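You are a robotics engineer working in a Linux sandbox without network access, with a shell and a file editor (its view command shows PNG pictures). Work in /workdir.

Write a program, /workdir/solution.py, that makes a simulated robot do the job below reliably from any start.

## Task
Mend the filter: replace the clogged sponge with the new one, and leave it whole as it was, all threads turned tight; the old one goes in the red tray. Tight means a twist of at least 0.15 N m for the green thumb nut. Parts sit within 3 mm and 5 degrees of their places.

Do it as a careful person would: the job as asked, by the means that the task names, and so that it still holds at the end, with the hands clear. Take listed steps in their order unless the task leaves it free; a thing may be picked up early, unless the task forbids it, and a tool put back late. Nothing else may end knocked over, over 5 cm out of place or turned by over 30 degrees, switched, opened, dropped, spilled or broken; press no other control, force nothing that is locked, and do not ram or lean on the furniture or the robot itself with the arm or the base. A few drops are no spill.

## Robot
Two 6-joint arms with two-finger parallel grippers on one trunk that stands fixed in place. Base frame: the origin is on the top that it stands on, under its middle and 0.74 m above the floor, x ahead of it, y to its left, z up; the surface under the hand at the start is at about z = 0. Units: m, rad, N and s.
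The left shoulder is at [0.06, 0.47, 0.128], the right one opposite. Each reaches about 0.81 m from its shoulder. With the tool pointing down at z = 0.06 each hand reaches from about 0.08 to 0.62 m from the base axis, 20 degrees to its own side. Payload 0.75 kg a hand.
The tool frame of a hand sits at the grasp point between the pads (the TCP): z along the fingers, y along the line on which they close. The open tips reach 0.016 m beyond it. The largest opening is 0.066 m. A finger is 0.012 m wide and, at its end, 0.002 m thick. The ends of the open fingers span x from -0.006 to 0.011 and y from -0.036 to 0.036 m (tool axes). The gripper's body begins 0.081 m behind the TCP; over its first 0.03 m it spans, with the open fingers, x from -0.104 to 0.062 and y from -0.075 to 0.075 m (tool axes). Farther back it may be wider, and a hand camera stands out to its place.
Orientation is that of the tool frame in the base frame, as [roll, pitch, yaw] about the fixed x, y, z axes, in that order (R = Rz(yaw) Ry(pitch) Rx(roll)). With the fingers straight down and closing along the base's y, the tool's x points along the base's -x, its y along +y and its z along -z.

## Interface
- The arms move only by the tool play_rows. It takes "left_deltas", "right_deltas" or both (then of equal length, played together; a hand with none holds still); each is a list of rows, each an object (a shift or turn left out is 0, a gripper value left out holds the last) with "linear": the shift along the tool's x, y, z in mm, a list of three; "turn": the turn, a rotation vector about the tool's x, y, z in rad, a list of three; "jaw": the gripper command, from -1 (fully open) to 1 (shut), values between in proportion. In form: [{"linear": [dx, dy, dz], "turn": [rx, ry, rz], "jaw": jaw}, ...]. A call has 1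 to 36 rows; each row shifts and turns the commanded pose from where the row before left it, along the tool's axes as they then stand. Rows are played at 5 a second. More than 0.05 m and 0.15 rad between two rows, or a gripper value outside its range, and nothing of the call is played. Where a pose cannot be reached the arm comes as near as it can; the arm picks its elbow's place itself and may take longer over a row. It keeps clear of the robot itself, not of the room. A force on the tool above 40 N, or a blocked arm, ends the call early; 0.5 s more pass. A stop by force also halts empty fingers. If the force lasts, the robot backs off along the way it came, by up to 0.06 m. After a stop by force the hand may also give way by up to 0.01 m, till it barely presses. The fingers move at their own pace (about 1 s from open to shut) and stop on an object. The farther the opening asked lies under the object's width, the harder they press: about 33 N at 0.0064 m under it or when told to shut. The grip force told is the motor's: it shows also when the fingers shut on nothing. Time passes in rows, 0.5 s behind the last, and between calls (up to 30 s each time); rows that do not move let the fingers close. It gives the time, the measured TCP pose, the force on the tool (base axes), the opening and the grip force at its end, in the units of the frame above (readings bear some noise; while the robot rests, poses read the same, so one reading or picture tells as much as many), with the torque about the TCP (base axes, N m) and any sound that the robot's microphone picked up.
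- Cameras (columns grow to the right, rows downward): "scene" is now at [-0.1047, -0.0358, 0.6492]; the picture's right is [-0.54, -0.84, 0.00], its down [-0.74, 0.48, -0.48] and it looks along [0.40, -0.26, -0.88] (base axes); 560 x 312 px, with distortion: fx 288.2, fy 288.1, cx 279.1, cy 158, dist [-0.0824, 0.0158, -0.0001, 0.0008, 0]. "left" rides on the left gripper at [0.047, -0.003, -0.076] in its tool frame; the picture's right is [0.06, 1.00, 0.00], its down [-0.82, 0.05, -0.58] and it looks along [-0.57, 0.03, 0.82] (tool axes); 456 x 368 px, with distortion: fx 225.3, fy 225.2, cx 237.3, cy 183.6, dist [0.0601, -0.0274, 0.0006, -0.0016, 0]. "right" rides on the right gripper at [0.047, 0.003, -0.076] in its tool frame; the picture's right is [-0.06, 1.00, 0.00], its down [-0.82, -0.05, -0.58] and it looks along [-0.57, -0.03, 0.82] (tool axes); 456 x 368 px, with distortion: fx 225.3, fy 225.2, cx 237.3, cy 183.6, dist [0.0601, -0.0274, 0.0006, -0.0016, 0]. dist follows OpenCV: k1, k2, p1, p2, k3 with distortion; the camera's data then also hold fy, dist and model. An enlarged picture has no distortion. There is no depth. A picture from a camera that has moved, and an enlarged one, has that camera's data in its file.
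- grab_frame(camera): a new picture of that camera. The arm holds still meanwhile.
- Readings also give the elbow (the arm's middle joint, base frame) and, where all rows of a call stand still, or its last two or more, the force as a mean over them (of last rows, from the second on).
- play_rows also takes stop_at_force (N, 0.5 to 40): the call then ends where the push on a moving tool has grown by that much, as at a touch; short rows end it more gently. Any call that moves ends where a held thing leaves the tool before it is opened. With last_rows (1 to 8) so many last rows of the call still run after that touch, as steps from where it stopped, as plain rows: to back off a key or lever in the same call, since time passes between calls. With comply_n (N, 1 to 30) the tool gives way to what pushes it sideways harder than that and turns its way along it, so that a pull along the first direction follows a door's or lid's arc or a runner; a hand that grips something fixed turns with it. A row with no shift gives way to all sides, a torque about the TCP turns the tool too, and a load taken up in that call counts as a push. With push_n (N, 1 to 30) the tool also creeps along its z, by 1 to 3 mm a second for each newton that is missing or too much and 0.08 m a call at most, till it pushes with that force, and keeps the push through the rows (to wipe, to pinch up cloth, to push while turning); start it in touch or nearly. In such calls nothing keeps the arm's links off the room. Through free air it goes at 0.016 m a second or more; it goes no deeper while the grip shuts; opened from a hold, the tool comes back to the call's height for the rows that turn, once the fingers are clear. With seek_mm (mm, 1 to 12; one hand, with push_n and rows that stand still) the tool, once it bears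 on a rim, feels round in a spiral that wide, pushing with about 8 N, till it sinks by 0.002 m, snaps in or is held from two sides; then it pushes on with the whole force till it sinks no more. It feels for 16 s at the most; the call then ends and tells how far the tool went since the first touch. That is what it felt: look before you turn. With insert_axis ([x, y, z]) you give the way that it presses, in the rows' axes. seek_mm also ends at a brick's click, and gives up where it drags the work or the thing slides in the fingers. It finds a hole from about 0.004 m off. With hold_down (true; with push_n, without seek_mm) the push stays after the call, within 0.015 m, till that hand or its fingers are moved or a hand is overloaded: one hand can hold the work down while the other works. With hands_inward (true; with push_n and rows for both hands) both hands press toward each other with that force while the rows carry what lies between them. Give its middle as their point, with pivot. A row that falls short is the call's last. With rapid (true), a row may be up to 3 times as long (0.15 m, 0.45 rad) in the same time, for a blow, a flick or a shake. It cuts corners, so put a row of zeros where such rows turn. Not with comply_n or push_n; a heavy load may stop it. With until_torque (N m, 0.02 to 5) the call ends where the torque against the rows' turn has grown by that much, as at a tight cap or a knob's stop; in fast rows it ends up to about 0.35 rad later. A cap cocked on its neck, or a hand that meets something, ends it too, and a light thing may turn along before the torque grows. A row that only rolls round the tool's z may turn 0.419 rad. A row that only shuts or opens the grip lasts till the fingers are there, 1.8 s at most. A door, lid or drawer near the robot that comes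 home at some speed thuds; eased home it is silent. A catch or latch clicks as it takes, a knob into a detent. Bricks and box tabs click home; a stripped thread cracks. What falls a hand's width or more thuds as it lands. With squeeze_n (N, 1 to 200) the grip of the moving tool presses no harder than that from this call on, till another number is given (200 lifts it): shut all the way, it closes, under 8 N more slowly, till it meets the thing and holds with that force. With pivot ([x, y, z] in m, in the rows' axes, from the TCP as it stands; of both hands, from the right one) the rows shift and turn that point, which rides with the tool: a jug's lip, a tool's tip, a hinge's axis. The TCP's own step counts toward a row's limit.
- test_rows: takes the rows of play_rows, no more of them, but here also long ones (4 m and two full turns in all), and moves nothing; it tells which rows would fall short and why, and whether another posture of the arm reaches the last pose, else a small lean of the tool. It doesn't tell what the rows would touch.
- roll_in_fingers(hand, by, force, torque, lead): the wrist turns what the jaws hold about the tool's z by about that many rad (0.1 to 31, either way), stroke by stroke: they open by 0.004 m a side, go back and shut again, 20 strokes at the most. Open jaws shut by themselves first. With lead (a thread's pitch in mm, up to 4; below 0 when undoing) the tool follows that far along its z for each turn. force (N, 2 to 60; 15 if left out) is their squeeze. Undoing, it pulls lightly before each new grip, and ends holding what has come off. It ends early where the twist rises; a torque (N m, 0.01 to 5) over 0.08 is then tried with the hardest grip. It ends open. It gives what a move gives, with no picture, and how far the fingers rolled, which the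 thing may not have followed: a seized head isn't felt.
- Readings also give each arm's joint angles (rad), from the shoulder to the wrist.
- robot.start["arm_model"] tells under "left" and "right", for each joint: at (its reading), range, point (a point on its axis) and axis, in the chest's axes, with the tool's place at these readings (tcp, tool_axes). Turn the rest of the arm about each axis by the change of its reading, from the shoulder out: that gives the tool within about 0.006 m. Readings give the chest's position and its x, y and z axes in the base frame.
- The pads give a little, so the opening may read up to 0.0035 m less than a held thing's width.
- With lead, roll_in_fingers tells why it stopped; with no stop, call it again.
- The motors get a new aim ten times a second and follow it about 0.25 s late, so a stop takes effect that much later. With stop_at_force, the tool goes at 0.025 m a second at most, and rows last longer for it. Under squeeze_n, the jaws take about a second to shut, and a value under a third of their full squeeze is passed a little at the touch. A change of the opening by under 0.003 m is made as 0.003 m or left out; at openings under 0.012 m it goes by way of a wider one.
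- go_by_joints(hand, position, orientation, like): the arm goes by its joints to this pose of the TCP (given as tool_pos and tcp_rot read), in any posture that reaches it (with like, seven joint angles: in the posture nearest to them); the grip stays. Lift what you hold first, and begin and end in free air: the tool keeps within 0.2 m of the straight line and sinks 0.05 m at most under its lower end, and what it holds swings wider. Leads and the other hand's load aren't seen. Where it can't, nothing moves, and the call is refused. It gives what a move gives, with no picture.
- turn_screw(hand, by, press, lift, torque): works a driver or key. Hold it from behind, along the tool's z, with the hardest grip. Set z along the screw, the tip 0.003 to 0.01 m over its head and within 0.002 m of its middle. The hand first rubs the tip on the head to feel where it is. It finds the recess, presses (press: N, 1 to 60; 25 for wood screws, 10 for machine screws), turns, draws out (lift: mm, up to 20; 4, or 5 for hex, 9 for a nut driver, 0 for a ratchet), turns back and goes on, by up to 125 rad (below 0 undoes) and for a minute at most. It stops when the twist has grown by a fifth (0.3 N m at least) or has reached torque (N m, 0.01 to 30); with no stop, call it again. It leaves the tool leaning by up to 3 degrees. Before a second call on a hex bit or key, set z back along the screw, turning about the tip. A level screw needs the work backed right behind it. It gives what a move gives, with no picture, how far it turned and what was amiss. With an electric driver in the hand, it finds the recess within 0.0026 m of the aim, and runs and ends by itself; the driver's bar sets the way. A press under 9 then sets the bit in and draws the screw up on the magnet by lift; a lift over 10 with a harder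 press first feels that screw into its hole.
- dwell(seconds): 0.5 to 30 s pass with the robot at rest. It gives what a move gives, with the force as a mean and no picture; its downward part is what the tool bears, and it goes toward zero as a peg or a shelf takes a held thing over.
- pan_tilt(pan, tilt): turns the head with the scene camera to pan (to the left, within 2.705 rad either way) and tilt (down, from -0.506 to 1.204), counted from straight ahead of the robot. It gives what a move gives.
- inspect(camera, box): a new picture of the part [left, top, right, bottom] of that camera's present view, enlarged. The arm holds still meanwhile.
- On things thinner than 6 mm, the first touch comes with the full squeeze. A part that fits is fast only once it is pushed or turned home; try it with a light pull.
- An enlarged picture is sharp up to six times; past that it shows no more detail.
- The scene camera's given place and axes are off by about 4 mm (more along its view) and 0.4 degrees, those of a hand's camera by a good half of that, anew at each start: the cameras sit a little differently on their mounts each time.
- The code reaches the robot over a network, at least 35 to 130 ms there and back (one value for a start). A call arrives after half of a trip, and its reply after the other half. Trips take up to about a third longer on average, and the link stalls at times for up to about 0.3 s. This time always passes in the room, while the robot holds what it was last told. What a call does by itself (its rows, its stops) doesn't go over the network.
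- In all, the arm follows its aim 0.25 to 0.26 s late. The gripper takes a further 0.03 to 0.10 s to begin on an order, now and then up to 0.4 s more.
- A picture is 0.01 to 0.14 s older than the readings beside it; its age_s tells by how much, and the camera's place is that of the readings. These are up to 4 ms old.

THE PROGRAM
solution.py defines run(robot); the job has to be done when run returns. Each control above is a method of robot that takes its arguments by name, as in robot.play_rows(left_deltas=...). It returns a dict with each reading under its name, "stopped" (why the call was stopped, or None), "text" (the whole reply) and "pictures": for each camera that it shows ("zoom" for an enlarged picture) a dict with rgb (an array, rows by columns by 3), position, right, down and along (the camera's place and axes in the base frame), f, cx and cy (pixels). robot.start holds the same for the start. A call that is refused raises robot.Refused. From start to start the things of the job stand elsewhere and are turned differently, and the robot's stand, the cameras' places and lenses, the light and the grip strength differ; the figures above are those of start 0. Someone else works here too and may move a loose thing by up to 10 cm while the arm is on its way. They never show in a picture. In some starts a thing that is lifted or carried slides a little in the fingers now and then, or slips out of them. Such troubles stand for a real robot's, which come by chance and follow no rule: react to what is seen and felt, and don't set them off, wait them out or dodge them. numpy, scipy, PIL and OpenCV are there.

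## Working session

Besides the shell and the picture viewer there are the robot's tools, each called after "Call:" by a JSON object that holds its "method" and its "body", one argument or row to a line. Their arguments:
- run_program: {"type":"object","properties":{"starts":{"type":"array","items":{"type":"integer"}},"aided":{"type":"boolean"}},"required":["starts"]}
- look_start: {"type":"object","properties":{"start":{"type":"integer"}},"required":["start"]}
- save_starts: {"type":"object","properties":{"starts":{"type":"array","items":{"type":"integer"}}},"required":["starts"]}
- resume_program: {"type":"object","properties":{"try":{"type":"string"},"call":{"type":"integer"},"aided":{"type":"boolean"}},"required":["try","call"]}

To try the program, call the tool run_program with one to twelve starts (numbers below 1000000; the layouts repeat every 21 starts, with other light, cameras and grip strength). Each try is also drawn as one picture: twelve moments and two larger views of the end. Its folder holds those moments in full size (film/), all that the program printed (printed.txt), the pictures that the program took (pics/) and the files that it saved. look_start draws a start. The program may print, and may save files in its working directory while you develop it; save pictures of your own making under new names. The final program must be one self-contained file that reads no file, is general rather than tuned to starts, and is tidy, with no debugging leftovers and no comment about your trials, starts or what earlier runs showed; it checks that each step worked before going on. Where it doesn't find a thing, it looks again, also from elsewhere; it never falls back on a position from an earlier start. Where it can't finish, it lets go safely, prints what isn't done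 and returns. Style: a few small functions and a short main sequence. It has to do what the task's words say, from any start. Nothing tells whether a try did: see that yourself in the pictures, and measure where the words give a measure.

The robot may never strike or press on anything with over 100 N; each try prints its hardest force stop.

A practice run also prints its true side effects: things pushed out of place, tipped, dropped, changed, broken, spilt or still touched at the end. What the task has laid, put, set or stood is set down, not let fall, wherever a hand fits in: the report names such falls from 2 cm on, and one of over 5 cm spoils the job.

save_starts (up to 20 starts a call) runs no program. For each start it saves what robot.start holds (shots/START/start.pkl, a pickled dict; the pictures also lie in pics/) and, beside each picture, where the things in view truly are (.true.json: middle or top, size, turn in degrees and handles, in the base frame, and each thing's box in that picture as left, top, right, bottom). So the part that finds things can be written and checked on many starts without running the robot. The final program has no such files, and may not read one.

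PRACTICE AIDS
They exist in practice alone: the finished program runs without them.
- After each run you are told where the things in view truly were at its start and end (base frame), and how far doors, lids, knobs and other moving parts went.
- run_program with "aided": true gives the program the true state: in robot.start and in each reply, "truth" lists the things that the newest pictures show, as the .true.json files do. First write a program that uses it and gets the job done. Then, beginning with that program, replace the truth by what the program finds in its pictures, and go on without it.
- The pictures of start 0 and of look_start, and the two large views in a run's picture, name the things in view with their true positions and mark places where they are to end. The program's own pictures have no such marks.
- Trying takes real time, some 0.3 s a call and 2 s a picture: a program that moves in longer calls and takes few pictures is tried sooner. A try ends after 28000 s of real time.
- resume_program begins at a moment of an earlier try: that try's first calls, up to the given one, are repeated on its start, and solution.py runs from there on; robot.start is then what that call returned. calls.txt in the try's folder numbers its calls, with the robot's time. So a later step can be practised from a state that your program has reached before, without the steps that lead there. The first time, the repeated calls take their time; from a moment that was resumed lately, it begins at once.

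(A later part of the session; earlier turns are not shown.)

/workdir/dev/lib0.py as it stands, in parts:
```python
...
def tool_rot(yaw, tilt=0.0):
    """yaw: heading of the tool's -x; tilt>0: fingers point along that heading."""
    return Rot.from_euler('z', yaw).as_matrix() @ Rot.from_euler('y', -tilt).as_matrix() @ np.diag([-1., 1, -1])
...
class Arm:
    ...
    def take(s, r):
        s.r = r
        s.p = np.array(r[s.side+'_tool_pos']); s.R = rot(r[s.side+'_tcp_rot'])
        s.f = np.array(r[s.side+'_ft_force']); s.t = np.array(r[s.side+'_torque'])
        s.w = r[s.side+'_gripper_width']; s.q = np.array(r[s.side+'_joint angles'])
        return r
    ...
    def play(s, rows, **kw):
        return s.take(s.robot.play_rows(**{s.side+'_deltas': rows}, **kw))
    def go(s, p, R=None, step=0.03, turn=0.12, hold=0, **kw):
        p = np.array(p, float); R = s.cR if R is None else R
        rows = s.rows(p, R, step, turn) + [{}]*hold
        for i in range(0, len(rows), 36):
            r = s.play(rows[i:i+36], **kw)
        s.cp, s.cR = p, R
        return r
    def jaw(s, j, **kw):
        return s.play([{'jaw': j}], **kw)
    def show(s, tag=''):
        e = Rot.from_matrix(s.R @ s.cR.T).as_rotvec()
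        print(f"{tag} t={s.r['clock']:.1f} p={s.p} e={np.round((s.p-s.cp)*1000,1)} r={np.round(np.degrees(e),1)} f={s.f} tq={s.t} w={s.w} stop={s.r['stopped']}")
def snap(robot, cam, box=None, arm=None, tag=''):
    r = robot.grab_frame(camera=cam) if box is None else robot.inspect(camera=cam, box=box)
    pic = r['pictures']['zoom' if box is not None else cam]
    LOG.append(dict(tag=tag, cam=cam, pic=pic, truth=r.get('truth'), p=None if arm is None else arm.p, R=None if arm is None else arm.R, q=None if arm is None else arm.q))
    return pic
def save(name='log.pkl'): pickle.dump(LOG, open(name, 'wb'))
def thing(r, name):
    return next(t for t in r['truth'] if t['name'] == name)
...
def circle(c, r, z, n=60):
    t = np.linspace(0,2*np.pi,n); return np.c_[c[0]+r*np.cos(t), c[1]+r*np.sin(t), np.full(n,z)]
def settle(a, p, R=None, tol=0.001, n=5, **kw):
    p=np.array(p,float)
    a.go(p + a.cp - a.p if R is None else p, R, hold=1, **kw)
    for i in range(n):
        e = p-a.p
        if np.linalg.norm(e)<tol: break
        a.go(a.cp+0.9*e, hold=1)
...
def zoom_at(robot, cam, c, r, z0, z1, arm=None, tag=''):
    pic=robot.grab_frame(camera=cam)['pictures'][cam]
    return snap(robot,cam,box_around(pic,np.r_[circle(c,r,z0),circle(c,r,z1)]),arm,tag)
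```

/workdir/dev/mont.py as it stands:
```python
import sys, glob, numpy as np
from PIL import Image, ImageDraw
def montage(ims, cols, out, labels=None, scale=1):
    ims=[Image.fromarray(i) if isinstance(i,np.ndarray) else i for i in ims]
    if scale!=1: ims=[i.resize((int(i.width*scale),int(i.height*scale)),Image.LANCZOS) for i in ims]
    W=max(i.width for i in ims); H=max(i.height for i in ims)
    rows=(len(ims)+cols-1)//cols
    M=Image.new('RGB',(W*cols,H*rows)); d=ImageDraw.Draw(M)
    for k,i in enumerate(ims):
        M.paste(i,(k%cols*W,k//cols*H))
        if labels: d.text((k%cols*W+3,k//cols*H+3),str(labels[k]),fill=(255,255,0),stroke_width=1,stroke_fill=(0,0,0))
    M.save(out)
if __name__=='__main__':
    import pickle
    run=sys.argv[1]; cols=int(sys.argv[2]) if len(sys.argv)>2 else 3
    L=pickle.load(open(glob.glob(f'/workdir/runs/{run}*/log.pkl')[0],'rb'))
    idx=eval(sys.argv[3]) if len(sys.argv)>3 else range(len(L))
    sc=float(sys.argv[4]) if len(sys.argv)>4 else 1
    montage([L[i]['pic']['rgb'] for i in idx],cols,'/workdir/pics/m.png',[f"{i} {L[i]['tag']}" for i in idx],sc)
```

Call:
{"method": "run_program", "body": {
  "starts": [1],
  "aided": true
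}}

```text
start 1: the program ran to its end; ended at 35 s after 51 calls; force stops 0; side effects: tower pipe is still touched; picture: runs/007_start1/film.png
truly, at the start (base frame, m): filter stand middle [0.251, -0.09, 0.086], turned -162.0 degrees; green gravel basket middle [0.251, -0.09, 0.033], turned -162.0 degrees; new sponge middle [0.116, -0.13, 0.018], turned -115.0 degrees; white ring basket middle [0.251, -0.09, 0.094], turned -162.0 degrees; orange carbon basket middle [0.251, -0.09, 0.12], turned -162.0 degrees; filter cover middle [0.251, -0.09, 0.138], turned -162.0 degrees; green thumb nut middle [0.251, -0.09, 0.15], turned -162.0 degrees; outlet pipe middle [0.251, -0.09, 0.186], turned -162.0 degrees; clogged sponge middle [0.251, -0.09, 0.063], turned -162.0 degrees; tower scrap top [0.137, 0.149, 0.004], turned -110.0 degrees; leaflet middle [0.422, -0.455, 0.133], turned -101.0 degrees
truly, at the end (base frame, m): filter stand middle [0.253, -0.091, 0.126], turned -168.0 degrees; green gravel basket middle [0.254, -0.091, 0.073], turned -168.0 degrees; new sponge middle [0.116, -0.13, 0.018], turned -115.0 degrees; white ring basket middle [0.253, -0.09, 0.134], turned -168.0 degrees; orange carbon basket middle [0.253, -0.09, 0.16], turned -168.0 degrees; filter cover middle [0.253, -0.09, 0.178], turned -168.0 degrees; green thumb nut middle [0.253, -0.09, 0.19], turned -168.0 degrees; outlet pipe middle [0.252, -0.089, 0.226], turned -168.0 degrees; clogged sponge middle [0.253, -0.091, 0.104], turned -168.0 degrees; tower scrap top [0.137, 0.149, 0.004], turned -110.0 degrees; red tray middle [0.137, 0.149, 0.015], turned -110.0 degrees; leaflet middle [0.422, -0.455, 0.133], turned -101.0 degrees
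2 p=[ 0.2478 -0.0907  0.201 ] e=[ -1.2   0.5 -11.6] r=[-1.5  0.4  0.1] f=[-2.6 -5.9 -3.7] tq=[ 0.16 -0.07 -0.01] w=0.017 stop=None
[-2.4, -4.64, -4.47] [] [('filter stand', [0.25, -0.091, 0.087]), ('outlet pipe', [0.251, -0.091, 0.187])]
pull t=25.1 p=[ 0.248  -0.0908  0.2064] e=[ -1.    0.4 -10.2] r=[-1.5  0.4  0.2] f=[ -3.3  -6.  -10.6] tq=[ 0.12 -0.05 -0.01] w=0.0153 stop=None
[-2.97, -5.22, -10.36] [] [('filter stand', [0.253, -0.09, 0.092]), ('outlet pipe', [0.252, -0.088, 0.192])]
pull t=26.2 p=[ 0.248  -0.0905  0.2108] e=[-1.   0.7 -9.8] r=[-1.5  0.4  0.2] f=[ -2.2  -5.7 -10.1] tq=[ 0.08 -0.04  0.01] w=0.0153 stop=None
[-2.84, -6.06, -9.91] [] [('filter stand', [0.253, -0.09, 0.096]), ('outlet pipe', [0.252, -0.088, 0.196])]
pull t=27.4 p=[ 0.248  -0.0905  0.2158] e=[-1.   0.7 -8.8] r=[-1.4  0.4  0.2] f=[ -3.7  -6.4 -10.5] tq=[ 0.1  -0.05 -0.01] w=0.0153 stop=None
[-2.91, -6.12, -10.03] [] [('filter stand', [0.253, -0.09, 0.101]), ('outlet pipe', [0.252, -0.088, 0.201])]
pull t=28.6 p=[ 0.248  -0.0907  0.2191] e=[-1.   0.5 -9.5] r=[-1.4  0.4  0.2] f=[ -2.9  -6.  -10.9] tq=[ 0.13 -0.04 -0.02] w=0.0153 stop=None
[-2.92, -5.93, -9.82] [] [('filter stand', [0.253, -0.09, 0.104]), ('outlet pipe', [0.252, -0.088, 0.204])]
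pull t=29.8 p=[ 0.2479 -0.0906  0.2235] e=[-1.1  0.6 -9.1] r=[-1.4  0.4  0.2] f=[ -2.9  -7.1 -10.3] tq=[ 0.16 -0.09  0.  ] w=0.0153 stop=None
[-2.9, -5.89, -10.2] [] [('filter stand', [0.253, -0.09, 0.109]), ('outlet pipe', [0.252, -0.088, 0.209])]
pull t=31.0 p=[ 0.248  -0.0911  0.2264] e=[ -1.    0.1 -10.2] r=[-1.4  0.4  0.2] f=[ -3.3  -5.6 -10.1] tq=[ 0.17 -0.05 -0.03] w=0.0153 stop=None
[-3.37, -6.26, -10.45] [] [('filter stand', [0.253, -0.09, 0.112]), ('outlet pipe', [0.252, -0.089, 0.211])]
pull t=32.2 p=[ 0.2479 -0.0911  0.2317] e=[-1.1  0.1 -8.9] r=[-1.4  0.4  0.2] f=[ -2.8  -5.9 -10.8] tq=[ 0.12 -0.05 -0.03] w=0.0153 stop=None
[-3.43, -6.69, -10.3] [] [('filter stand', [0.253, -0.091, 0.117]), ('outlet pipe', [0.252, -0.089, 0.217])]
pull t=33.5 p=[ 0.2479 -0.0915  0.2362] e=[-1.1 -0.3 -8.4] r=[-1.3  0.4  0.2] f=[ -2.8  -5.7 -10.5] tq=[ 0.14 -0.07  0.  ] w=0.0153 stop=None
[-3.94, -6.48, -10.93] [] [('filter stand', [0.253, -0.091, 0.121]), ('outlet pipe', [0.252, -0.089, 0.221])]
pull t=34.6 p=[ 0.2479 -0.0913  0.2403] e=[-1.1 -0.1 -8.3] r=[-1.2  0.3  0.2] f=[ -4.2  -7.3 -10.8] tq=[ 0.13 -0.03  0.01] w=0.0153 stop=None
[-3.7, -7.27, -10.74] [] [('filter stand', [0.253, -0.091, 0.126]), ('outlet pipe', [0.252, -0.089, 0.226])]
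```

```bash
cd /workdir; head -12 runs/007_start1/printed.txt; python3 dev/mont.py 007 4 "range(10)" 0.9
```

```text
left t=5.0 p=[0.2112 0.0245 0.1725] e=[-1.1  0.9  2.5] r=[ 0.6 -0.7 -0.1] f=[-0.1 -0.6  4. ] tq=[0.2  0.06 0.03] w=0.066 stop=None
above t=13.5 p=[ 0.2511 -0.0907  0.2372] e=[-1.5  0.7 -5.8] r=[-0.9  0.1 -0. ] f=[-2.4 -4.  -3.7] tq=[ 0.12 -0.08  0.  ] w=0.066 stop=None
at t=19.4 p=[ 0.2501 -0.09    0.1993] e=[ 1.1  1.2 -9.3] r=[-1.   0.2 -0. ] f=[-1.   0.8 -2. ] tq=[ 0.12 -0.09  0.04] w=0.066 stop=None
grip t=21.9 p=[ 0.2482 -0.0898  0.1996] e=[-0.8  1.4 -9. ] r=[-1.3  0.3  0.1] f=[-0.6  0.8  0.1] tq=[-0.04  0.04 -0.03] w=0.017 stop=None
22.4
pull t=23.2 p=[ 0.2478 -0.0907  0.201 ] e=[ -1.2   0.5 -11.6] r=[-1.5  0.4  0.1] f=[-2.6 -5.9 -3.7] tq=[ 0.16 -0.07 -0.01] w=0.017 stop=None
[-2.4, -4.64, -4.47] [] [('filter stand', [0.25, -0.091, 0.087]), ('outlet pipe', [0.251, -0.091, 0.187])]
pull t=25.1 p=[ 0.248  -0.0908  0.2064] e=[ -1.    0.4 -10.2] r=[-1.5  0.4  0.2] f=[ -3.3  -6.  -10.6] tq=[ 0.12 -0.05 -0.01] w=0.0153 stop=None
[-2.97, -5.22, -10.36] [] [('filter stand', [0.253, -0.09, 0.092]), ('outlet pipe', [0.252, -0.088, 0.192])]
pull t=26.2 p=[ 0.248  -0.0905  0.2108] e=[-1.   0.7 -9.8] r=[-1.5  0.4  0.2] f=[ -2.2  -5.7 -10.1] tq=[ 0.08 -0.04  0.01] w=0.0153 stop=None
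[-2.84, -6.06, -9.91] [] [('filter stand', [0.253, -0.09, 0.096]), ('outlet pipe', [0.252, -0.088, 0.196])]
pull t=27.4 p=[ 0.248  -0.0905  0.2158] e=[-1.   0.7 -8.8] r=[-1.4  0.4  0.2] f=[ -3.7  -6.4 -10.5] tq=[ 0.1  -0.05 -0.01] w=0.0153 stop=None
```

View /workdir/pics/m.png

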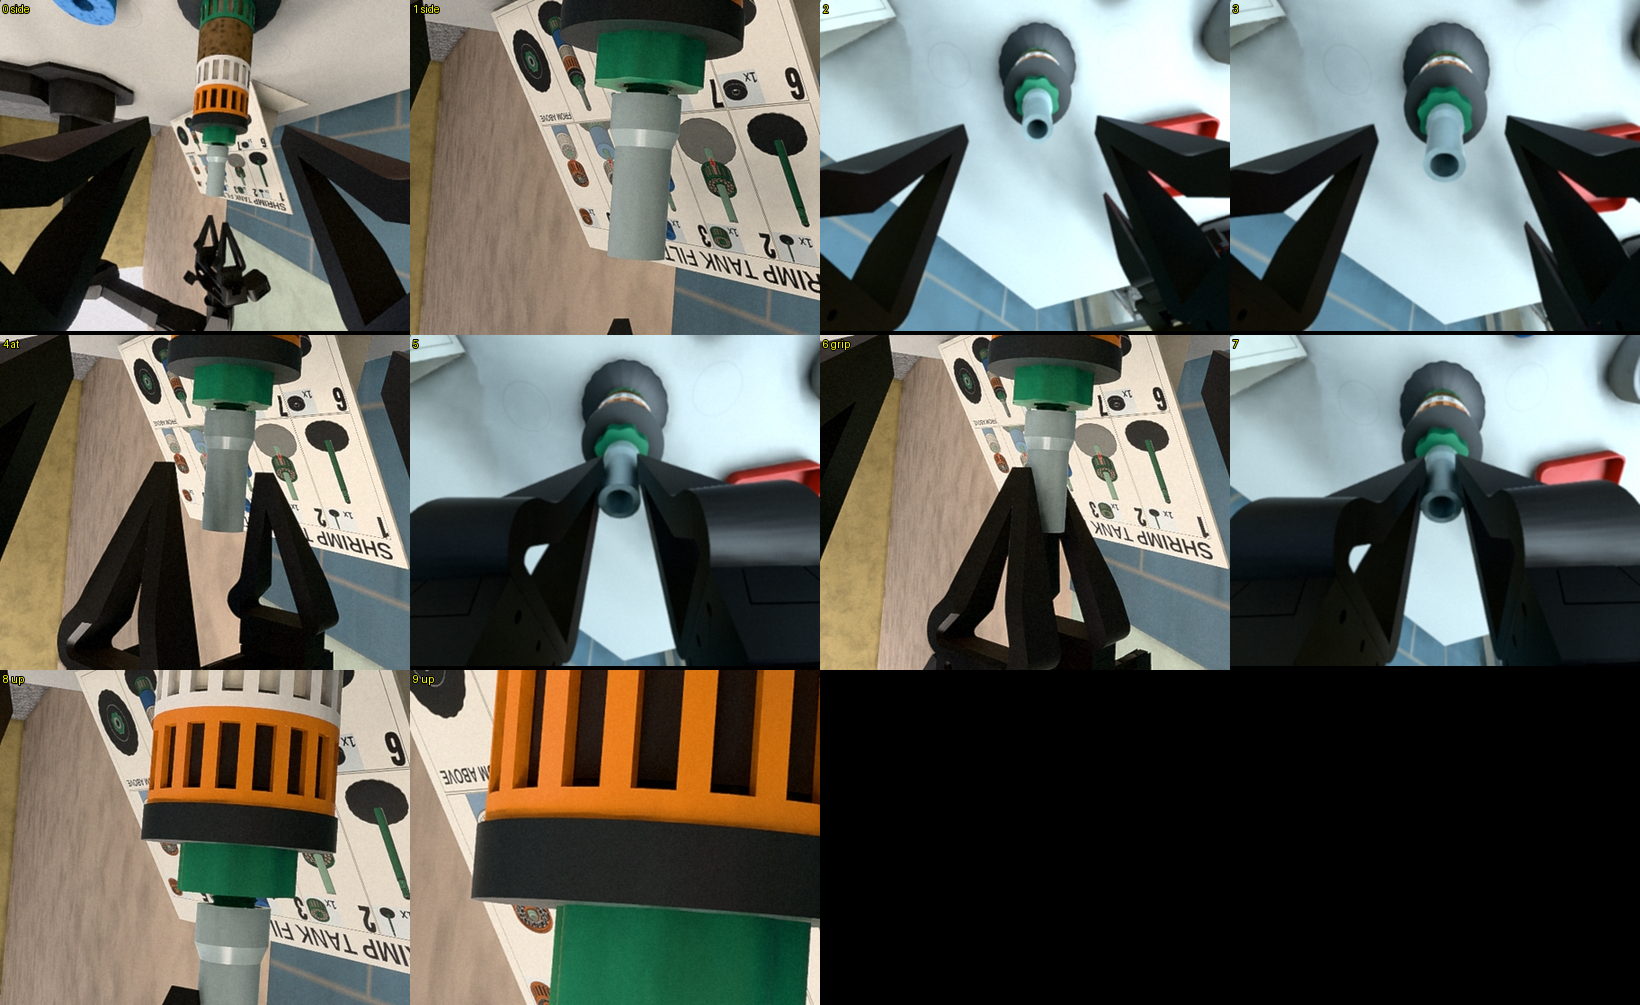

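```bash
cd /workdir; cat >> dev/lib0.py <<'EOF'
def tr(robot, names, cam='scene'):
    t = robot.grab_frame(camera=cam)['truth']
    print('   truth', [(x['name'].split()[-1], x['centre'], x['yaw'], x['tilt']) for x in t if any(n in x['name'] for n in names) and 'centre' in x])
STD = ('clock','left_','right_','chest','head pan','right joints','left joints')
def extra(r): print('   >>', [l for l in r['text'].split('\n') if not l.startswith(STD)])
EOF
cat dev/lib0.py > solution.py; cat >> solution.py <<'EOF'
def run(robot):
    a = Arm(robot, 'right'); b=Arm(robot,'left')
    c = np.array(thing(robot.start, 'filter stand')['centre']); c[2]=0
    yaw = np.arctan2(c[1]+0.47, c[0]-0.06)
    yl = np.arctan2(c[1]-0.47, c[0]-0.06); ul=np.array([np.cos(yl),np.sin(yl),0])
    b.go(c-0.14*ul+[0,0,0.25], tool_rot(yl,np.radians(68))); b.go(c-0.07*ul+[0,0,0.1]); settle(b,c-0.06*ul+[0,0,0.045]); b.show('left')
    snap(robot,'left',arm=b,tag='side')
    settle(b,c-0.004*ul+[0,0,0.040]); b.show('left')
    snap(robot,'left',arm=b,tag='side')
    b.jaw(1); b.show('grip')
    r=b.play([{}]*5, push_n=12, insert_axis=(b.R.T@[0,0,-1]).tolist(), hold_down=True); b.show('push'); extra(r)
    zoom_at(robot,'scene',c,.09,0,.22,b,'hold'); tr(robot,['stand','gravel'])
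    a.go(c+[0,0,0.26], tool_rot(yaw)); settle(a,c+[0.001,0,0.198]); a.show('at')
    a.jaw(1); a.show('grip')
    for i in range(8):
        r=a.go(a.cp+[0,0,0.004],hold=2); a.show('pull'); b.take(r); print('  ',a.r['right_mean force'], b.p, b.f); extra(r)
        tr(robot,['stand','pipe'])
    a.go(a.cp+[0,0,0.02])
    snap(robot,'right',arm=a); zoom_at(robot,'scene',c,.03,.13,.21,b,'up')
    s=np.array([0.10,-0.24,0])
    a.go(s+[0,0,0.24]); a.go(s+[0,0,0.06]); a.show('over')
    r=a.go(s+[0,0,0.02],stop_at_force=5); a.show('down'); extra(r)
    r=a.jaw(-0.2); a.show('open'); extra(r); snap(robot,'right',arm=a)
    a.cp=a.p.copy()
    a.go(a.cp+[0,0,0.06]); a.jaw(-1); snap(robot,'right',arm=a); tr(robot,['pipe'])
    a.go(a.cp+[0,0,0.12]); settle(a,c+[0,0,0.21]); snap(robot,'right',arm=a); zoom_at(robot,'right',c,.03,.13,.18,a,'nut')
    zoom_at(robot,'scene',c,.03,.13,.18,b,'nut')
    save()
EOF
```

```text
(no output)
```

Call:
{"method": "run_program", "body": {
  "starts": [1],
  "aided": true
}}

```text
start 1: the program ran to its end; ended at 55 s after 65 calls; force stops 0; side effects: tower gravel is still touched; tower sponge old is still touched; picture: runs/008_start1/film.png
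truly, at the start (base frame, m): filter stand middle [0.251, -0.09, 0.086], turned -162.0 degrees; green gravel basket middle [0.251, -0.09, 0.033], turned -162.0 degrees; new sponge middle [0.116, -0.13, 0.018], turned -115.0 degrees; white ring basket middle [0.251, -0.09, 0.094], turned -162.0 degrees; orange carbon basket middle [0.251, -0.09, 0.12], turned -162.0 degrees; filter cover middle [0.251, -0.09, 0.138], turned -162.0 degrees; green thumb nut middle [0.251, -0.09, 0.15], turned -162.0 degrees; outlet pipe middle [0.251, -0.09, 0.186], turned -162.0 degrees; clogged sponge middle [0.251, -0.09, 0.063], turned -162.0 degrees; tower scrap top [0.137, 0.149, 0.004], turned -110.0 degrees; leaflet middle [0.422, -0.455, 0.133], turned -101.0 degrees
truly, at the end (base frame, m): filter stand middle [0.249, -0.1, 0.086], turned -164.0 degrees; green gravel basket middle [0.249, -0.1, 0.033], turned -164.0 degrees; new sponge middle [0.116, -0.13, 0.018], turned -115.0 degrees; white ring basket middle [0.249, -0.099, 0.094], turned -164.0 degrees; orange carbon basket middle [0.249, -0.099, 0.12], turned -164.0 degrees; filter cover middle [0.249, -0.099, 0.138], turned -164.0 degrees; green thumb nut middle [0.249, -0.1, 0.15], turned -164.0 degrees; outlet pipe middle [0.102, -0.246, 0.025], turned 178.0 degrees; clogged sponge middle [0.249, -0.099, 0.063], turned -164.0 degrees; tower scrap top [0.137, 0.149, 0.004], turned -110.0 degrees; red tray middle [0.137, 0.149, 0.015], turned -110.0 degrees; leaflet middle [0.422, -0.455, 0.133], turned -101.0 degrees

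   truth [('stand', [0.249, -0.099, 0.086], -164.0, 0), ('pipe', [0.25, -0.097, 0.192], -164.0, 3)]
pull t=31.2 p=[ 0.2514 -0.0896  0.2116] e=[ -1.7   1.1 -11.7] r=[-1.6  0.1  0.3] f=[-0.3 -0.2 -3.4] tq=[ 0.11  0.   -0.01] w=0.0167 stop=None
   [-0.88, -1.53, -4.07] [ 0.2537 -0.0924  0.039 ] [-1.5 10.1 14.4]
   >> []
   truth [('stand', [0.249, -0.099, 0.086], -164.0, 0), ('pipe', [0.251, -0.096, 0.196], -164.0, 3)]
pull t=32.4 p=[ 0.2521 -0.0896  0.2164] e=[ -1.    1.1 -10.9] r=[-1.5  0.1  0.2] f=[-0.3 -1.5 -5. ] tq=[ 0.14 -0.02  0.03] w=0.0167 stop=None
   [-1.12, -2.04, -3.86] [ 0.2537 -0.0925  0.039 ] [-1.9  8.7 14. ]
   >> []
   truth [('stand', [0.249, -0.099, 0.086], -164.0, 0), ('pipe', [0.252, -0.096, 0.201], -164.0, 3)]
pull t=33.6 p=[ 0.2523 -0.0895  0.2213] e=[ -0.8   1.2 -10. ] r=[-1.5  0.   0.2] f=[-0.5 -2.3 -3.9] tq=[ 0.14 -0.01 -0.03] w=0.0167 stop=None
   [-1.21, -2.55, -4.09] [ 0.2537 -0.0926  0.039 ] [-2.4  8.5 15.4]
   >> []
   truth [('stand', [0.249, -0.099, 0.086], -164.0, 0), ('pipe', [0.252, -0.096, 0.206], -164.0, 3)]
pull t=34.8 p=[ 0.2522 -0.0895  0.2267] e=[-0.9  1.2 -8.6] r=[-1.3 -0.   0.2] f=[-1.6 -2.3 -4.4] tq=[ 0.19 -0.02 -0.03] w=0.0167 stop=None
   [-1.33, -2.71, -4.04] [ 0.2537 -0.0926  0.039 ] [-0.9  8.  14.3]
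   >> []
   truth [('stand', [0.249, -0.099, 0.086], -164.0, 0), ('pipe', [0.252, -0.096, 0.211], -165.0, 2)]
pull t=36.0 p=[ 0.2522 -0.0897  0.2311] e=[-0.9  1.  -8.2] r=[-1.2 -0.1  0.2] f=[-1.9 -3.2 -3.5] tq=[ 0.17 -0.02 -0.01] w=0.0167 stop=None
   [-1.64, -3.27, -4.22] [ 0.2537 -0.0927  0.0389] [-1.9  7.4 14.1]
   >> []
   truth [('stand', [0.249, -0.099, 0.086], -164.0, 0), ('pipe', [0.252, -0.096, 0.215], -165.0, 2)]
over t=40.8 p=[ 0.1021 -0.2374  0.0655] e=[2.1 2.6 5.5] r=[ 0.7 -0.7 -0. ] f=[-0.7  0.9  3. ] tq=[-0.09  0.05 -0.03] w=0.0167 stop=None
down t=42.8 p=[ 0.1016 -0.2401  0.0396] e=[ 1.6 -0.1 19.6] r=[ 0.1 -0.5  0.1] f=[-0.8 -2.  -2. ] tq=[ 0.14  0.   -0.01] w=0.016 stop=stopped in row 2 (right hand): the force on the tool changed by as much as was asked; the commanded pose now lies on the row's line, as far along as the tool got
   >> ["stopped in row 2 (right hand): the force on the tool changed by as much as was asked; the commanded pose now lies on the row's line, as far along as the tool got"]
open t=43.8 p=[ 0.1016 -0.2408  0.0398] e=[ 1.6 -0.8 19.8] r=[-0.2 -0.8 -0. ] f=[ 0.8  0.3 -0.7] tq=[ 0.19  0.   -0.02] w=0.0398 stop=None
   >> []
   truth [('pipe', [0.102, -0.246, 0.025], 178.0, 0)]
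```

```bash
cd /workdir; head -24 runs/008_start1/printed.txt | cut -c1-220; python3 dev/mont.py 008 4 "range(10)" 0.75; tail -3 runs/008_start1/calls.txt
```

```text
left t=10.9 p=[ 0.2314 -0.0326  0.0446] e=[ 3.3  0.1 -3. ] r=[ 0.8 -0.5 -0. ] f=[ 1.4 -3.8  1.2] tq=[0.22 0.03 0.  ] w=0.066 stop=None
left t=13.0 p=[ 0.2502 -0.0858  0.0396] e=[ 3.2  4.1 -2.9] r=[ 0.7 -0.5  0.2] f=[-3.1  7.9  1.6] tq=[-0.17 -0.06  0.06] w=0.066 stop=None
grip t=14.5 p=[ 0.2544 -0.0846  0.0396] e=[ 7.4  5.3 -2.9] r=[ 0.7 -0.6  0.5] f=[-0.8  7.7  3.7] tq=[0.07 0.08 0.03] w=0.0547 stop=None
push t=16.1 p=[ 0.2547 -0.0876  0.0392] e=[ 7.7  2.3 -3.3] r=[-0.4 -1.1  0.4] f=[-4.  16.6 14.2] tq=[ 0.25 -0.01  0.05] w=0.0544 stop=None
   >> []
   truth [('stand', [0.25, -0.094, 0.086], -163.0, 0), ('basket', [0.25, -0.094, 0.033], -163.0, 0)]
at t=24.9 p=[ 0.2522 -0.0907  0.2002] e=[-0.9 -0.  -7.1] r=[-1.1  0.2  0.2] f=[-1.3 -1.6 -1.9] tq=[-0.1   0.02 -0.01] w=0.066 stop=None
grip t=26.4 p=[ 0.2509 -0.0896  0.2013] e=[-2.2  1.1 -6. ] r=[-0.9  0.   0.4] f=[-1.7 -3.5 -0.7] tq=[0.16 0.19 0.  ] w=0.0167 stop=None
pull t=27.6 p=[ 0.2506 -0.0907  0.2012] e=[ -2.5  -0.  -10.1] r=[-1.3  0.3  0.3] f=[ -4.6  -7.6 -10.3] tq=[ 0.38  0.01 -0.02] w=0.0167 stop=None
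   [-3.72, -7.3, -9.83] [ 0.2549 -0.0905  0.0388] [-1.8  8.6 12.9]
   >> []
   truth [('stand', [0.25, -0.097, 0.086], -164.0, 0), ('pipe', [0.25, -0.097, 0.186], -164.0, 0)]
pull t=28.8 p=[ 0.2504 -0.0912  0.2014] e=[ -2.7  -0.5 -13.9] r=[-2.   0.6  0.3] f=[ -5.6  -9.  -14.7] tq=[ 0.28 -0.03  0.  ] w=0.0167 stop=None
   [-5.7, -9.12, -14.78] [ 0.2544 -0.0917  0.0394] [-0.3  4.2 12. ]
   >> []
   truth [('stand', [0.25, -0.098, 0.086], -164.0, 0), ('pipe', [0.25, -0.097, 0.186], -163.0, 0)]
pull t=30.0 p=[ 0.2506 -0.0903  0.2072] e=[ -2.5   0.4 -12.1] r=[-1.9  0.5  0.3] f=[-2.6 -2.4 -4.1] tq=[ 0.06  0.03 -0.01] w=0.0167 stop=None
   [-3.17, -4.82, -5.81] [ 0.2537 -0.0923  0.039 ] [-1.5 10.4 15.2]
   >> ['heard: pop']
   truth [('stand', [0.249, -0.099, 0.086], -164.0, 0), ('pipe', [0.25, -0.097, 0.192], -164.0, 3)]
pull t=31.2 p=[ 0.2514 -0.0896  0.2116] e=[ -1.7   1.1 -11.7] r=[-1.6  0.1  0.3] f=[-0.3 -0.2 -3.4] tq=[ 0.11  0.   -0.01] w=0.0167 stop=None
   [-0.88, -1.53, -4.07] [ 0.2537 -0.0924  0.039 ] [-1.5 10.1 14.4]
   >> []
   truth [('stand', [0.249, -0.099, 0.086], -164.0, 0), ('pipe', [0.251, -0.096, 0.196], -164.0, 3)]
63 54.6 s inspect
64 54.7 s grab_frame
65 54.7 s inspect
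```

View /workdir/pics/m.png

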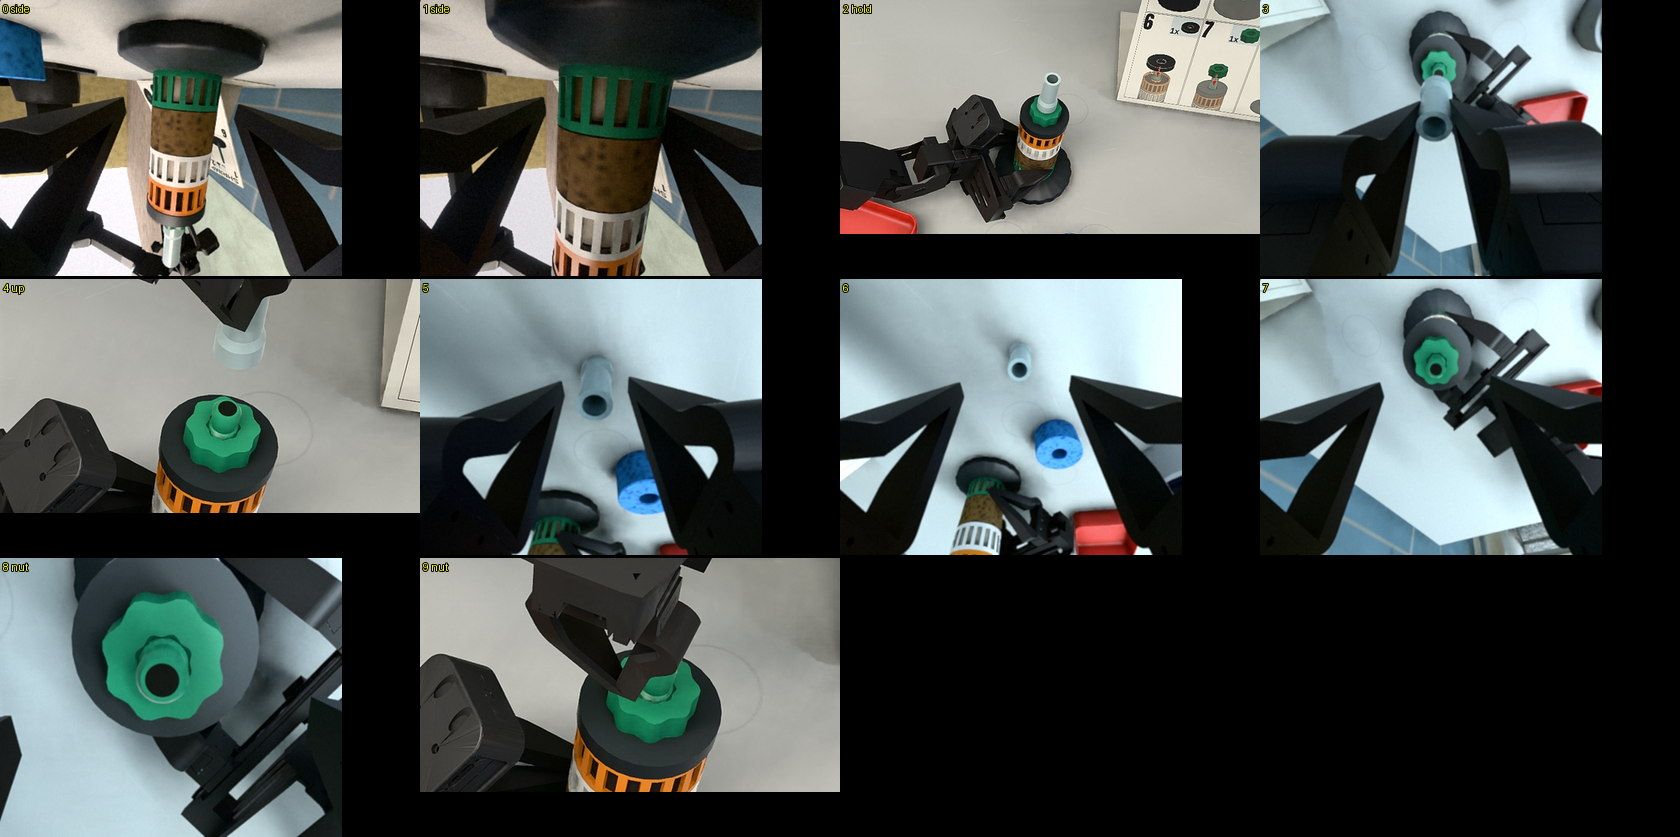

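```bash
cd /workdir; cat > dev/vis0.py <<'EOF'
import numpy as np, cv2
from scipy.spatial.transform import Rotation as Rot
from scipy.ndimage import map_coordinates
def unit(v): return v/np.maximum(np.linalg.norm(v,axis=-1,keepdims=True),1e-12)
def tint(*rgb):
    v=np.log(np.array(rgb,float)); return unit(v-v.mean())
PALE=np.zeros(3); BLACK=-unit(np.ones(3)); GREEN=tint(30,130,85); ORANGE=tint(220,120,20); BROWN=tint(110,75,35); BLUE=tint(40,130,220)
class View:
    def __init__(s,pic):
        s.pic=pic; s.rgb=pic['rgb'].astype(np.float32); s.eye=np.array(pic['position'])
        s.axes=np.array([pic['right'],pic['down'],pic['along']]); s.f=pic['f']
        s.K=np.array([[s.f,0,pic['cx']],[0,pic.get('fy',s.f),pic['cy']],[0,0,1]]); s.dist=np.array(pic.get('dist',np.zeros(5)))
        s.size=np.array(s.rgb.shape[1::-1])
    def project(s,P):
        d=(np.atleast_2d(P)-s.eye)@s.axes.T; x,y=(d[:,:2]/np.maximum(d[:,2:],1e-3)).T
        k1,k2,p1,p2,k3=s.dist; r2=np.minimum(x*x+y*y,2.5); g=1+k1*r2+k2*r2**2+k3*r2**3
        return np.c_[x*g+2*p1*x*y+p2*(r2+2*x*x), y*g+p1*(r2+2*y*y)+2*p2*x*y, np.ones(len(x))]@s.K[:2].T
    def rays(s,uv):
        xy=cv2.undistortPoints(np.array(uv,float).reshape(-1,1,2),s.K,s.dist)[:,0]
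        return unit(np.c_[xy,np.ones(len(xy))]@s.axes)
def frame(n):
    x=unit(np.cross([0.3,1,0.1],n)); return np.c_[x,np.cross(n,x),n]
class Body:
    def __init__(s,cyl,o,n=(0,0,1.)): s.cyl=cyl; s.o=np.array(o,float); s.n=unit(np.array(n,float))
def first_hit(bodies,eye,d):
    best=np.full(len(d),np.inf); col=np.zeros((len(d),3))
    for b in bodies:
        F=frame(b.n); o=(eye-b.o)@F; e=d@F
        A=np.maximum((e[:,:2]**2).sum(1),1e-12); B=e[:,:2]@o[:2]
        for r,z0,z1,t in b.cyl:
            disc=B*B-A*(o[:2]@o[:2]-r*r); root=np.sqrt(np.maximum(disc,0))
            za,zb=(z0-o[2])/e[:,2],(z1-o[2])/e[:,2]
            t0=np.maximum((-B-root)/A,np.minimum(za,zb)); t1=np.minimum((-B+root)/A,np.maximum(za,zb))
            hit=(disc>0)&(t0<=t1)&(t0>0)&(t0<best); best[hit]=t0[hit]; col[hit]=t
    return best,col
def behind_fingers(hand,eye,P):
    p,R,w=hand
    X=((eye+(P-eye)[:,None]*np.linspace(0.02,0.99,90)[:,None])-p)@R
    back=0.019-X[...,2]; y=np.abs(X[...,1])-w/2
    return ((back>0)&(back<0.1)&(y>-0.001)&(y<0.007+0.5*back)&(np.abs(X[...,0]-0.002)<0.009+0.15*back)).any(1)
def outline(view,body,others=(),hand=None):
    F=frame(body.n); e=(view.eye-body.o)@F; P=[];T=[]
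    for r,z0,z1,t in body.cyl:
        a=np.linspace(0,2*np.pi,int(12+r*2000),endpoint=False)
        for z in ([z0,z1] if z1-z0>0.001 else [z1]):
            P.append(np.c_[r*np.cos(a),r*np.sin(a),np.full(len(a),z)]); T.append(np.c_[-np.sin(a),np.cos(a),0*a])
        z=np.arange(z0+0.001,z1-0.0009,0.002); far=np.hypot(*e[:2])
        if far>r:
            for a in np.arctan2(e[1],e[0])+np.arccos(r/far)*np.array([-1,1]):
                P.append(np.c_[0*z+r*np.cos(a),0*z+r*np.sin(a),z]); T.append(np.c_[0*z,0*z,0*z+1])
    P=np.vstack(P)@F.T+body.o; T=np.vstack(T)@F.T
    uv=view.project(P); t=unit(view.project(P+1e-4*T)-uv); N=np.c_[t[:,1],-t[:,0]]
    dist=np.linalg.norm(P-view.eye,axis=1); px=(view.f*0.0007/dist)[:,None]
    (ta,ca),(tb,cb)=[first_hit([body,*others],view.eye,view.rays(uv+k*px*N)) for k in (1,-1)]
    keep=(np.maximum(ta,tb)>dist-0.003)&(uv>3).all(1)&(uv<view.size-4).all(1)&((P-view.eye)@view.axes[2]>0.01)
    keep&=first_hit(others,view.eye,unit(P-view.eye))[0]>dist
    if hand is not None: keep&=~behind_fingers(hand,view.eye,P)
    return P[keep],N[keep],unit(ca-cb)[keep]
def sample(img,uv):
    uv=uv.astype(np.float32)
    return cv2.remap(img,uv[...,0],uv[...,1],cv2.INTER_LINEAR,borderMode=cv2.BORDER_REPLICATE)
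def strength(step,D):
    signed=np.abs(D).sum(-1)>0
    v=np.where(signed[:,None],np.maximum((step*D[:,None]).sum(-1),0),0.6*np.linalg.norm(step,axis=-1))
    return v/(v+0.15)
def fit(view,body,others=(),hand=None,reach=0.012,tilt=0.05,shift=0.01):
    o0,n0=body.o.copy(),body.n.copy(); body=Body(body.cyl,o0,n0)
    mid=np.mean([(c[1]+c[2])/2 for c in body.cyl]); centre=o0+mid*n0
    mm=view.f*0.001/((centre-view.eye)@view.axes[2])
    blur=lambda s: cv2.GaussianBlur(view.rgb,(0,0),max(0.6,s*mm))
    if reach>0.002:
        L=np.log(blur(0.7)+12); best=-1
        g=np.arange(-reach,reach+1e-6,0.001); G=np.stack(np.meshgrid(g,g),-1).reshape(-1,2)
        for k in (0,-0.03,0.03,-0.06,0.06):
            d=k*(centre-view.eye); P,N,D=outline(view,Body(body.cyl,o0+d,n0),others,hand)
            if len(P)<10: continue
            P,N,D=P[::2],N[::2],D[::2]
            uv=view.project(P)[:,None]+G*1000*mm; h=N[:,None]*max(1.2,1.2*mm)
            sc=strength(sample(L,uv+h)-sample(L,uv-h),D).mean(0)*(1-0.1*(G**2).sum(1)/reach**2)
            if sc.max()>best: best=sc.max(); body.o=o0+d+G[sc.argmax()]@view.axes[:2]*(1+k)
    for win in (3,2.5,2,1.5,1.2,1,1):
        P,N,D=outline(view,body,others,hand)
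        if len(P)<10: body.score=0; body.seen=0; return body
        img=blur(0.15*win); uv=view.project(P)
        s=np.linspace(-1,1,31)*max(2,win*mm); at=uv[:,None]+s[:,None]*N[:,None]; h=N[:,None]*max(0.7,0.25*win*mm)
        a,b=sample(img,at+h),sample(img,at-h)
        st=strength(np.log(a+12)-np.log(b+12),D); raw=np.linalg.norm(a-b,axis=-1)
        peak=np.zeros(raw.shape,bool); peak[:,1:-1]=(raw[:,1:-1]>=raw[:,:-2])&(raw[:,1:-1]>raw[:,2:])
        val=st*peak*(1-0.4*(s/s[-1])**2); i=val.argmax(1).clip(1,29); r=np.arange(len(P))
        l,c,rr=raw[r,i-1],raw[r,i],raw[r,i+1]
        off=s[i]+(s[1]-s[0])*np.clip(0.5*(l-rr)/np.minimum(l-2*c+rr,-1e-6),-1,1); w0=val[r,i]
        F=frame(body.n); c0=body.o+mid*body.n
        moves=[np.tile(e,(len(P),1)) for e in np.eye(3)]+[np.cross(e,P-c0) for e in F.T[:2]]
        J=np.stack([((view.project(P+1e-5*m)-uv)*N).sum(1)/1e-5 for m in moves],1)/mm
        prior=np.diag([1/shift]*3+[1/tilt]*2)**2; x0=np.r_[centre-c0,np.cross(body.n,n0)@F[:,:2]]; x=np.zeros(5)
        for _ in range(5):
            res=off/mm-J@x; w=w0/(1+(res/(0.25*win))**2)/0.5**2
            H=J.T@(J*w[:,None])+prior; x=np.linalg.solve(H,J.T@(w*off/mm)+prior@x0)
        body.n=Rot.from_rotvec(F[:,:2]@x[3:]).apply(body.n); body.o=c0+x[:3]-mid*body.n
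    good=(np.abs(res)<max(0.5,0.7/mm))&(w0>0.2)
    body.score=good.mean(); body.seen=len(P); body.sd=np.sqrt(np.diag(np.linalg.inv(H))); body.dbg=(uv,N,off,good)
    return body
def draw(view,body,S=2):
    im=cv2.resize(view.pic['rgb'],None,fx=S,fy=S,interpolation=cv2.INTER_CUBIC)
    if hasattr(body,'dbg'):
      for u,g in zip(body.dbg[0],body.dbg[3]):
        cv2.circle(im,tuple(((u+.5)*S*16-8).astype(int)),14,(255,0,255) if g else (255,255,0),-1,cv2.LINE_AA,4)
    return im
def mm(*c): return [(r/1000,a/1000,b/1000,t) for r,a,b,t in c]
BASE=mm((53,0,8,BLACK),(28,20,46,GREEN))
MID=mm((28,46,81,BROWN),(28,81,107,PALE),(28,107,133,ORANGE),(29,133,143,BLACK))
NUT=mm((17,143,157,GREEN)); PIPE=mm((11,161,173,PALE),(9,177,211,PALE),(6,211,211.1,BLACK))
EOF
cat > dev/t2.py <<'EOF'
import sys,time; sys.path.insert(0,'/workdir/dev')
from lib0 import *; from mont import *; from vis0 import *
out=[]
def t(run,i,cyl,c,hand=True,w=0.066,show=True,**kw):
    e=pickle.load(open(f'/workdir/runs/{run}_start1/log.pkl','rb'))[i]; v=View(e['pic']); t0=time.time()
    b=fit(v,Body(cyl,c),hand=(e['p'],e['R'],w) if hand else None,**kw)
    print(run,i,'top',np.round((b.o+0.15*b.n-c-[0,0,.15])*1000,1),'n',np.round(np.degrees(b.n[:2]),2),f'{b.score:.2f}',b.seen,np.round(b.sd[:3]*1000,2),np.round(np.degrees(b.sd[3:]),2),f'{time.time()-t0:.2f}s')
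    if show: out.append(draw(v,b))
c=np.array([.251,-.09,0]); full=BASE+MID+NUT+PIPE
t('005',0,full,c); t('005',5,full,c); t('007',0,full,c,reach=0.025); t('008',0,full,c);t('007',3,full,c)
t('008',7,BASE+MID+NUT,np.array([.249,-.1,0]))
montage(out,3,'/workdir/pics/m.png',scale=0.6)
for i in range(16): t('006',i,full,c,show=False)
EOF
python3 dev/t2.py
```

```text
005 0 top [-0.5  2.9 -4.8] n [-0.04 -0.97] 0.64 676 [0.06 0.08 0.45] [0.06 0.04] 0.19s
005 5 top [ 1.7  4.3 -1.9] n [-1.16 -0.15] 0.66 590 [0.1  0.16 0.15] [0.19 0.08] 0.16s
007 0 top [  7.4   5.  -12.5] n [-1.3  -3.57] 0.80 723 [0.09 0.17 0.1 ] [0.1  0.08] 0.47s
008 0 top [ 6.1 -1.3 -9.1] n [-0.44 -1.57] 0.45 742 [0.08 0.1  0.05] [0.08 0.07] 0.16s
007 3 top [-0.7  1.4 -5. ] n [-0.01 -0.91] 0.62 665 [0.06 0.07 0.25] [0.06 0.04] 0.15s
008 7 top [-0.1  2.1 -5.5] n [-0.08 -0.83] 0.56 457 [0.06 0.06 0.33] [0.06 0.06] 0.11s
006 0 top [-1.6  3.5 -4.5] n [ 0.05 -1.11] 0.63 819 [0.08 0.14 0.44] [0.07 0.04] 0.16s
006 1 top [-1.6  4.1 -5.7] n [ 0.09 -0.92] 0.64 808 [0.09 0.13 0.4 ] [0.07 0.04] 0.16s
006 2 top [-2.1  4.3 -6.3] n [ 0.19 -0.94] 0.63 824 [0.09 0.13 0.38] [0.07 0.05] 0.16s
006 3 top [-2.1  4.2 -6.2] n [ 0.17 -0.98] 0.63 818 [0.1  0.12 0.37] [0.07 0.05] 0.16s
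006 4 top [-2.1  4.1 -5.9] n [ 0.14 -1.01] 0.65 823 [0.09 0.12 0.38] [0.07 0.05] 0.16s
006 5 top [-2.1  3.9 -5.3] n [ 0.15 -1.04] 0.61 808 [0.09 0.13 0.4 ] [0.07 0.04] 0.16s
006 6 top [-1.6  3.1 -4.2] n [-0.01 -1.19] 0.62 806 [0.08 0.13 0.41] [0.07 0.04] 0.16s
006 7 top [-1.4  2.9 -4.3] n [ 0.01 -1.05] 0.64 806 [0.07 0.13 0.42] [0.07 0.04] 0.16s
006 8 top [-1.1  3.3 -4.5] n [-0.07 -1.02] 0.64 805 [0.06 0.13 0.43] [0.07 0.04] 0.16s
006 9 top [-1.   3.5 -4.8] n [-0.16 -0.93] 0.67 803 [0.06 0.14 0.43] [0.07 0.04] 0.17s
006 10 top [-1.1  3.  -3.8] n [-0.11 -1.02] 0.64 804 [0.06 0.14 0.45] [0.07 0.04] 0.16s
006 11 top [-1.1  3.4 -4.2] n [-0.02 -1.05] 0.66 805 [0.07 0.14 0.45] [0.07 0.04] 0.16s
006 12 top [-2.   3.2 -4.4] n [ 0.06 -0.97] 0.66 809 [0.08 0.14 0.45] [0.07 0.04] 0.16s
006 13 top [-1.9  3.4 -4.4] n [ 0.07 -1.08] 0.62 817 [0.08 0.14 0.44] [0.07 0.04] 0.17s
006 14 top [-1.1  3.5 -4.2] n [-0.16 -1.07] 0.63 810 [0.07 0.14 0.43] [0.07 0.04] 0.16s
006 15 top [-2.4  3.5 -5.8] n [ 0.14 -0.82] 0.64 817 [0.09 0.13 0.41] [0.07 0.04] 0.17s
```

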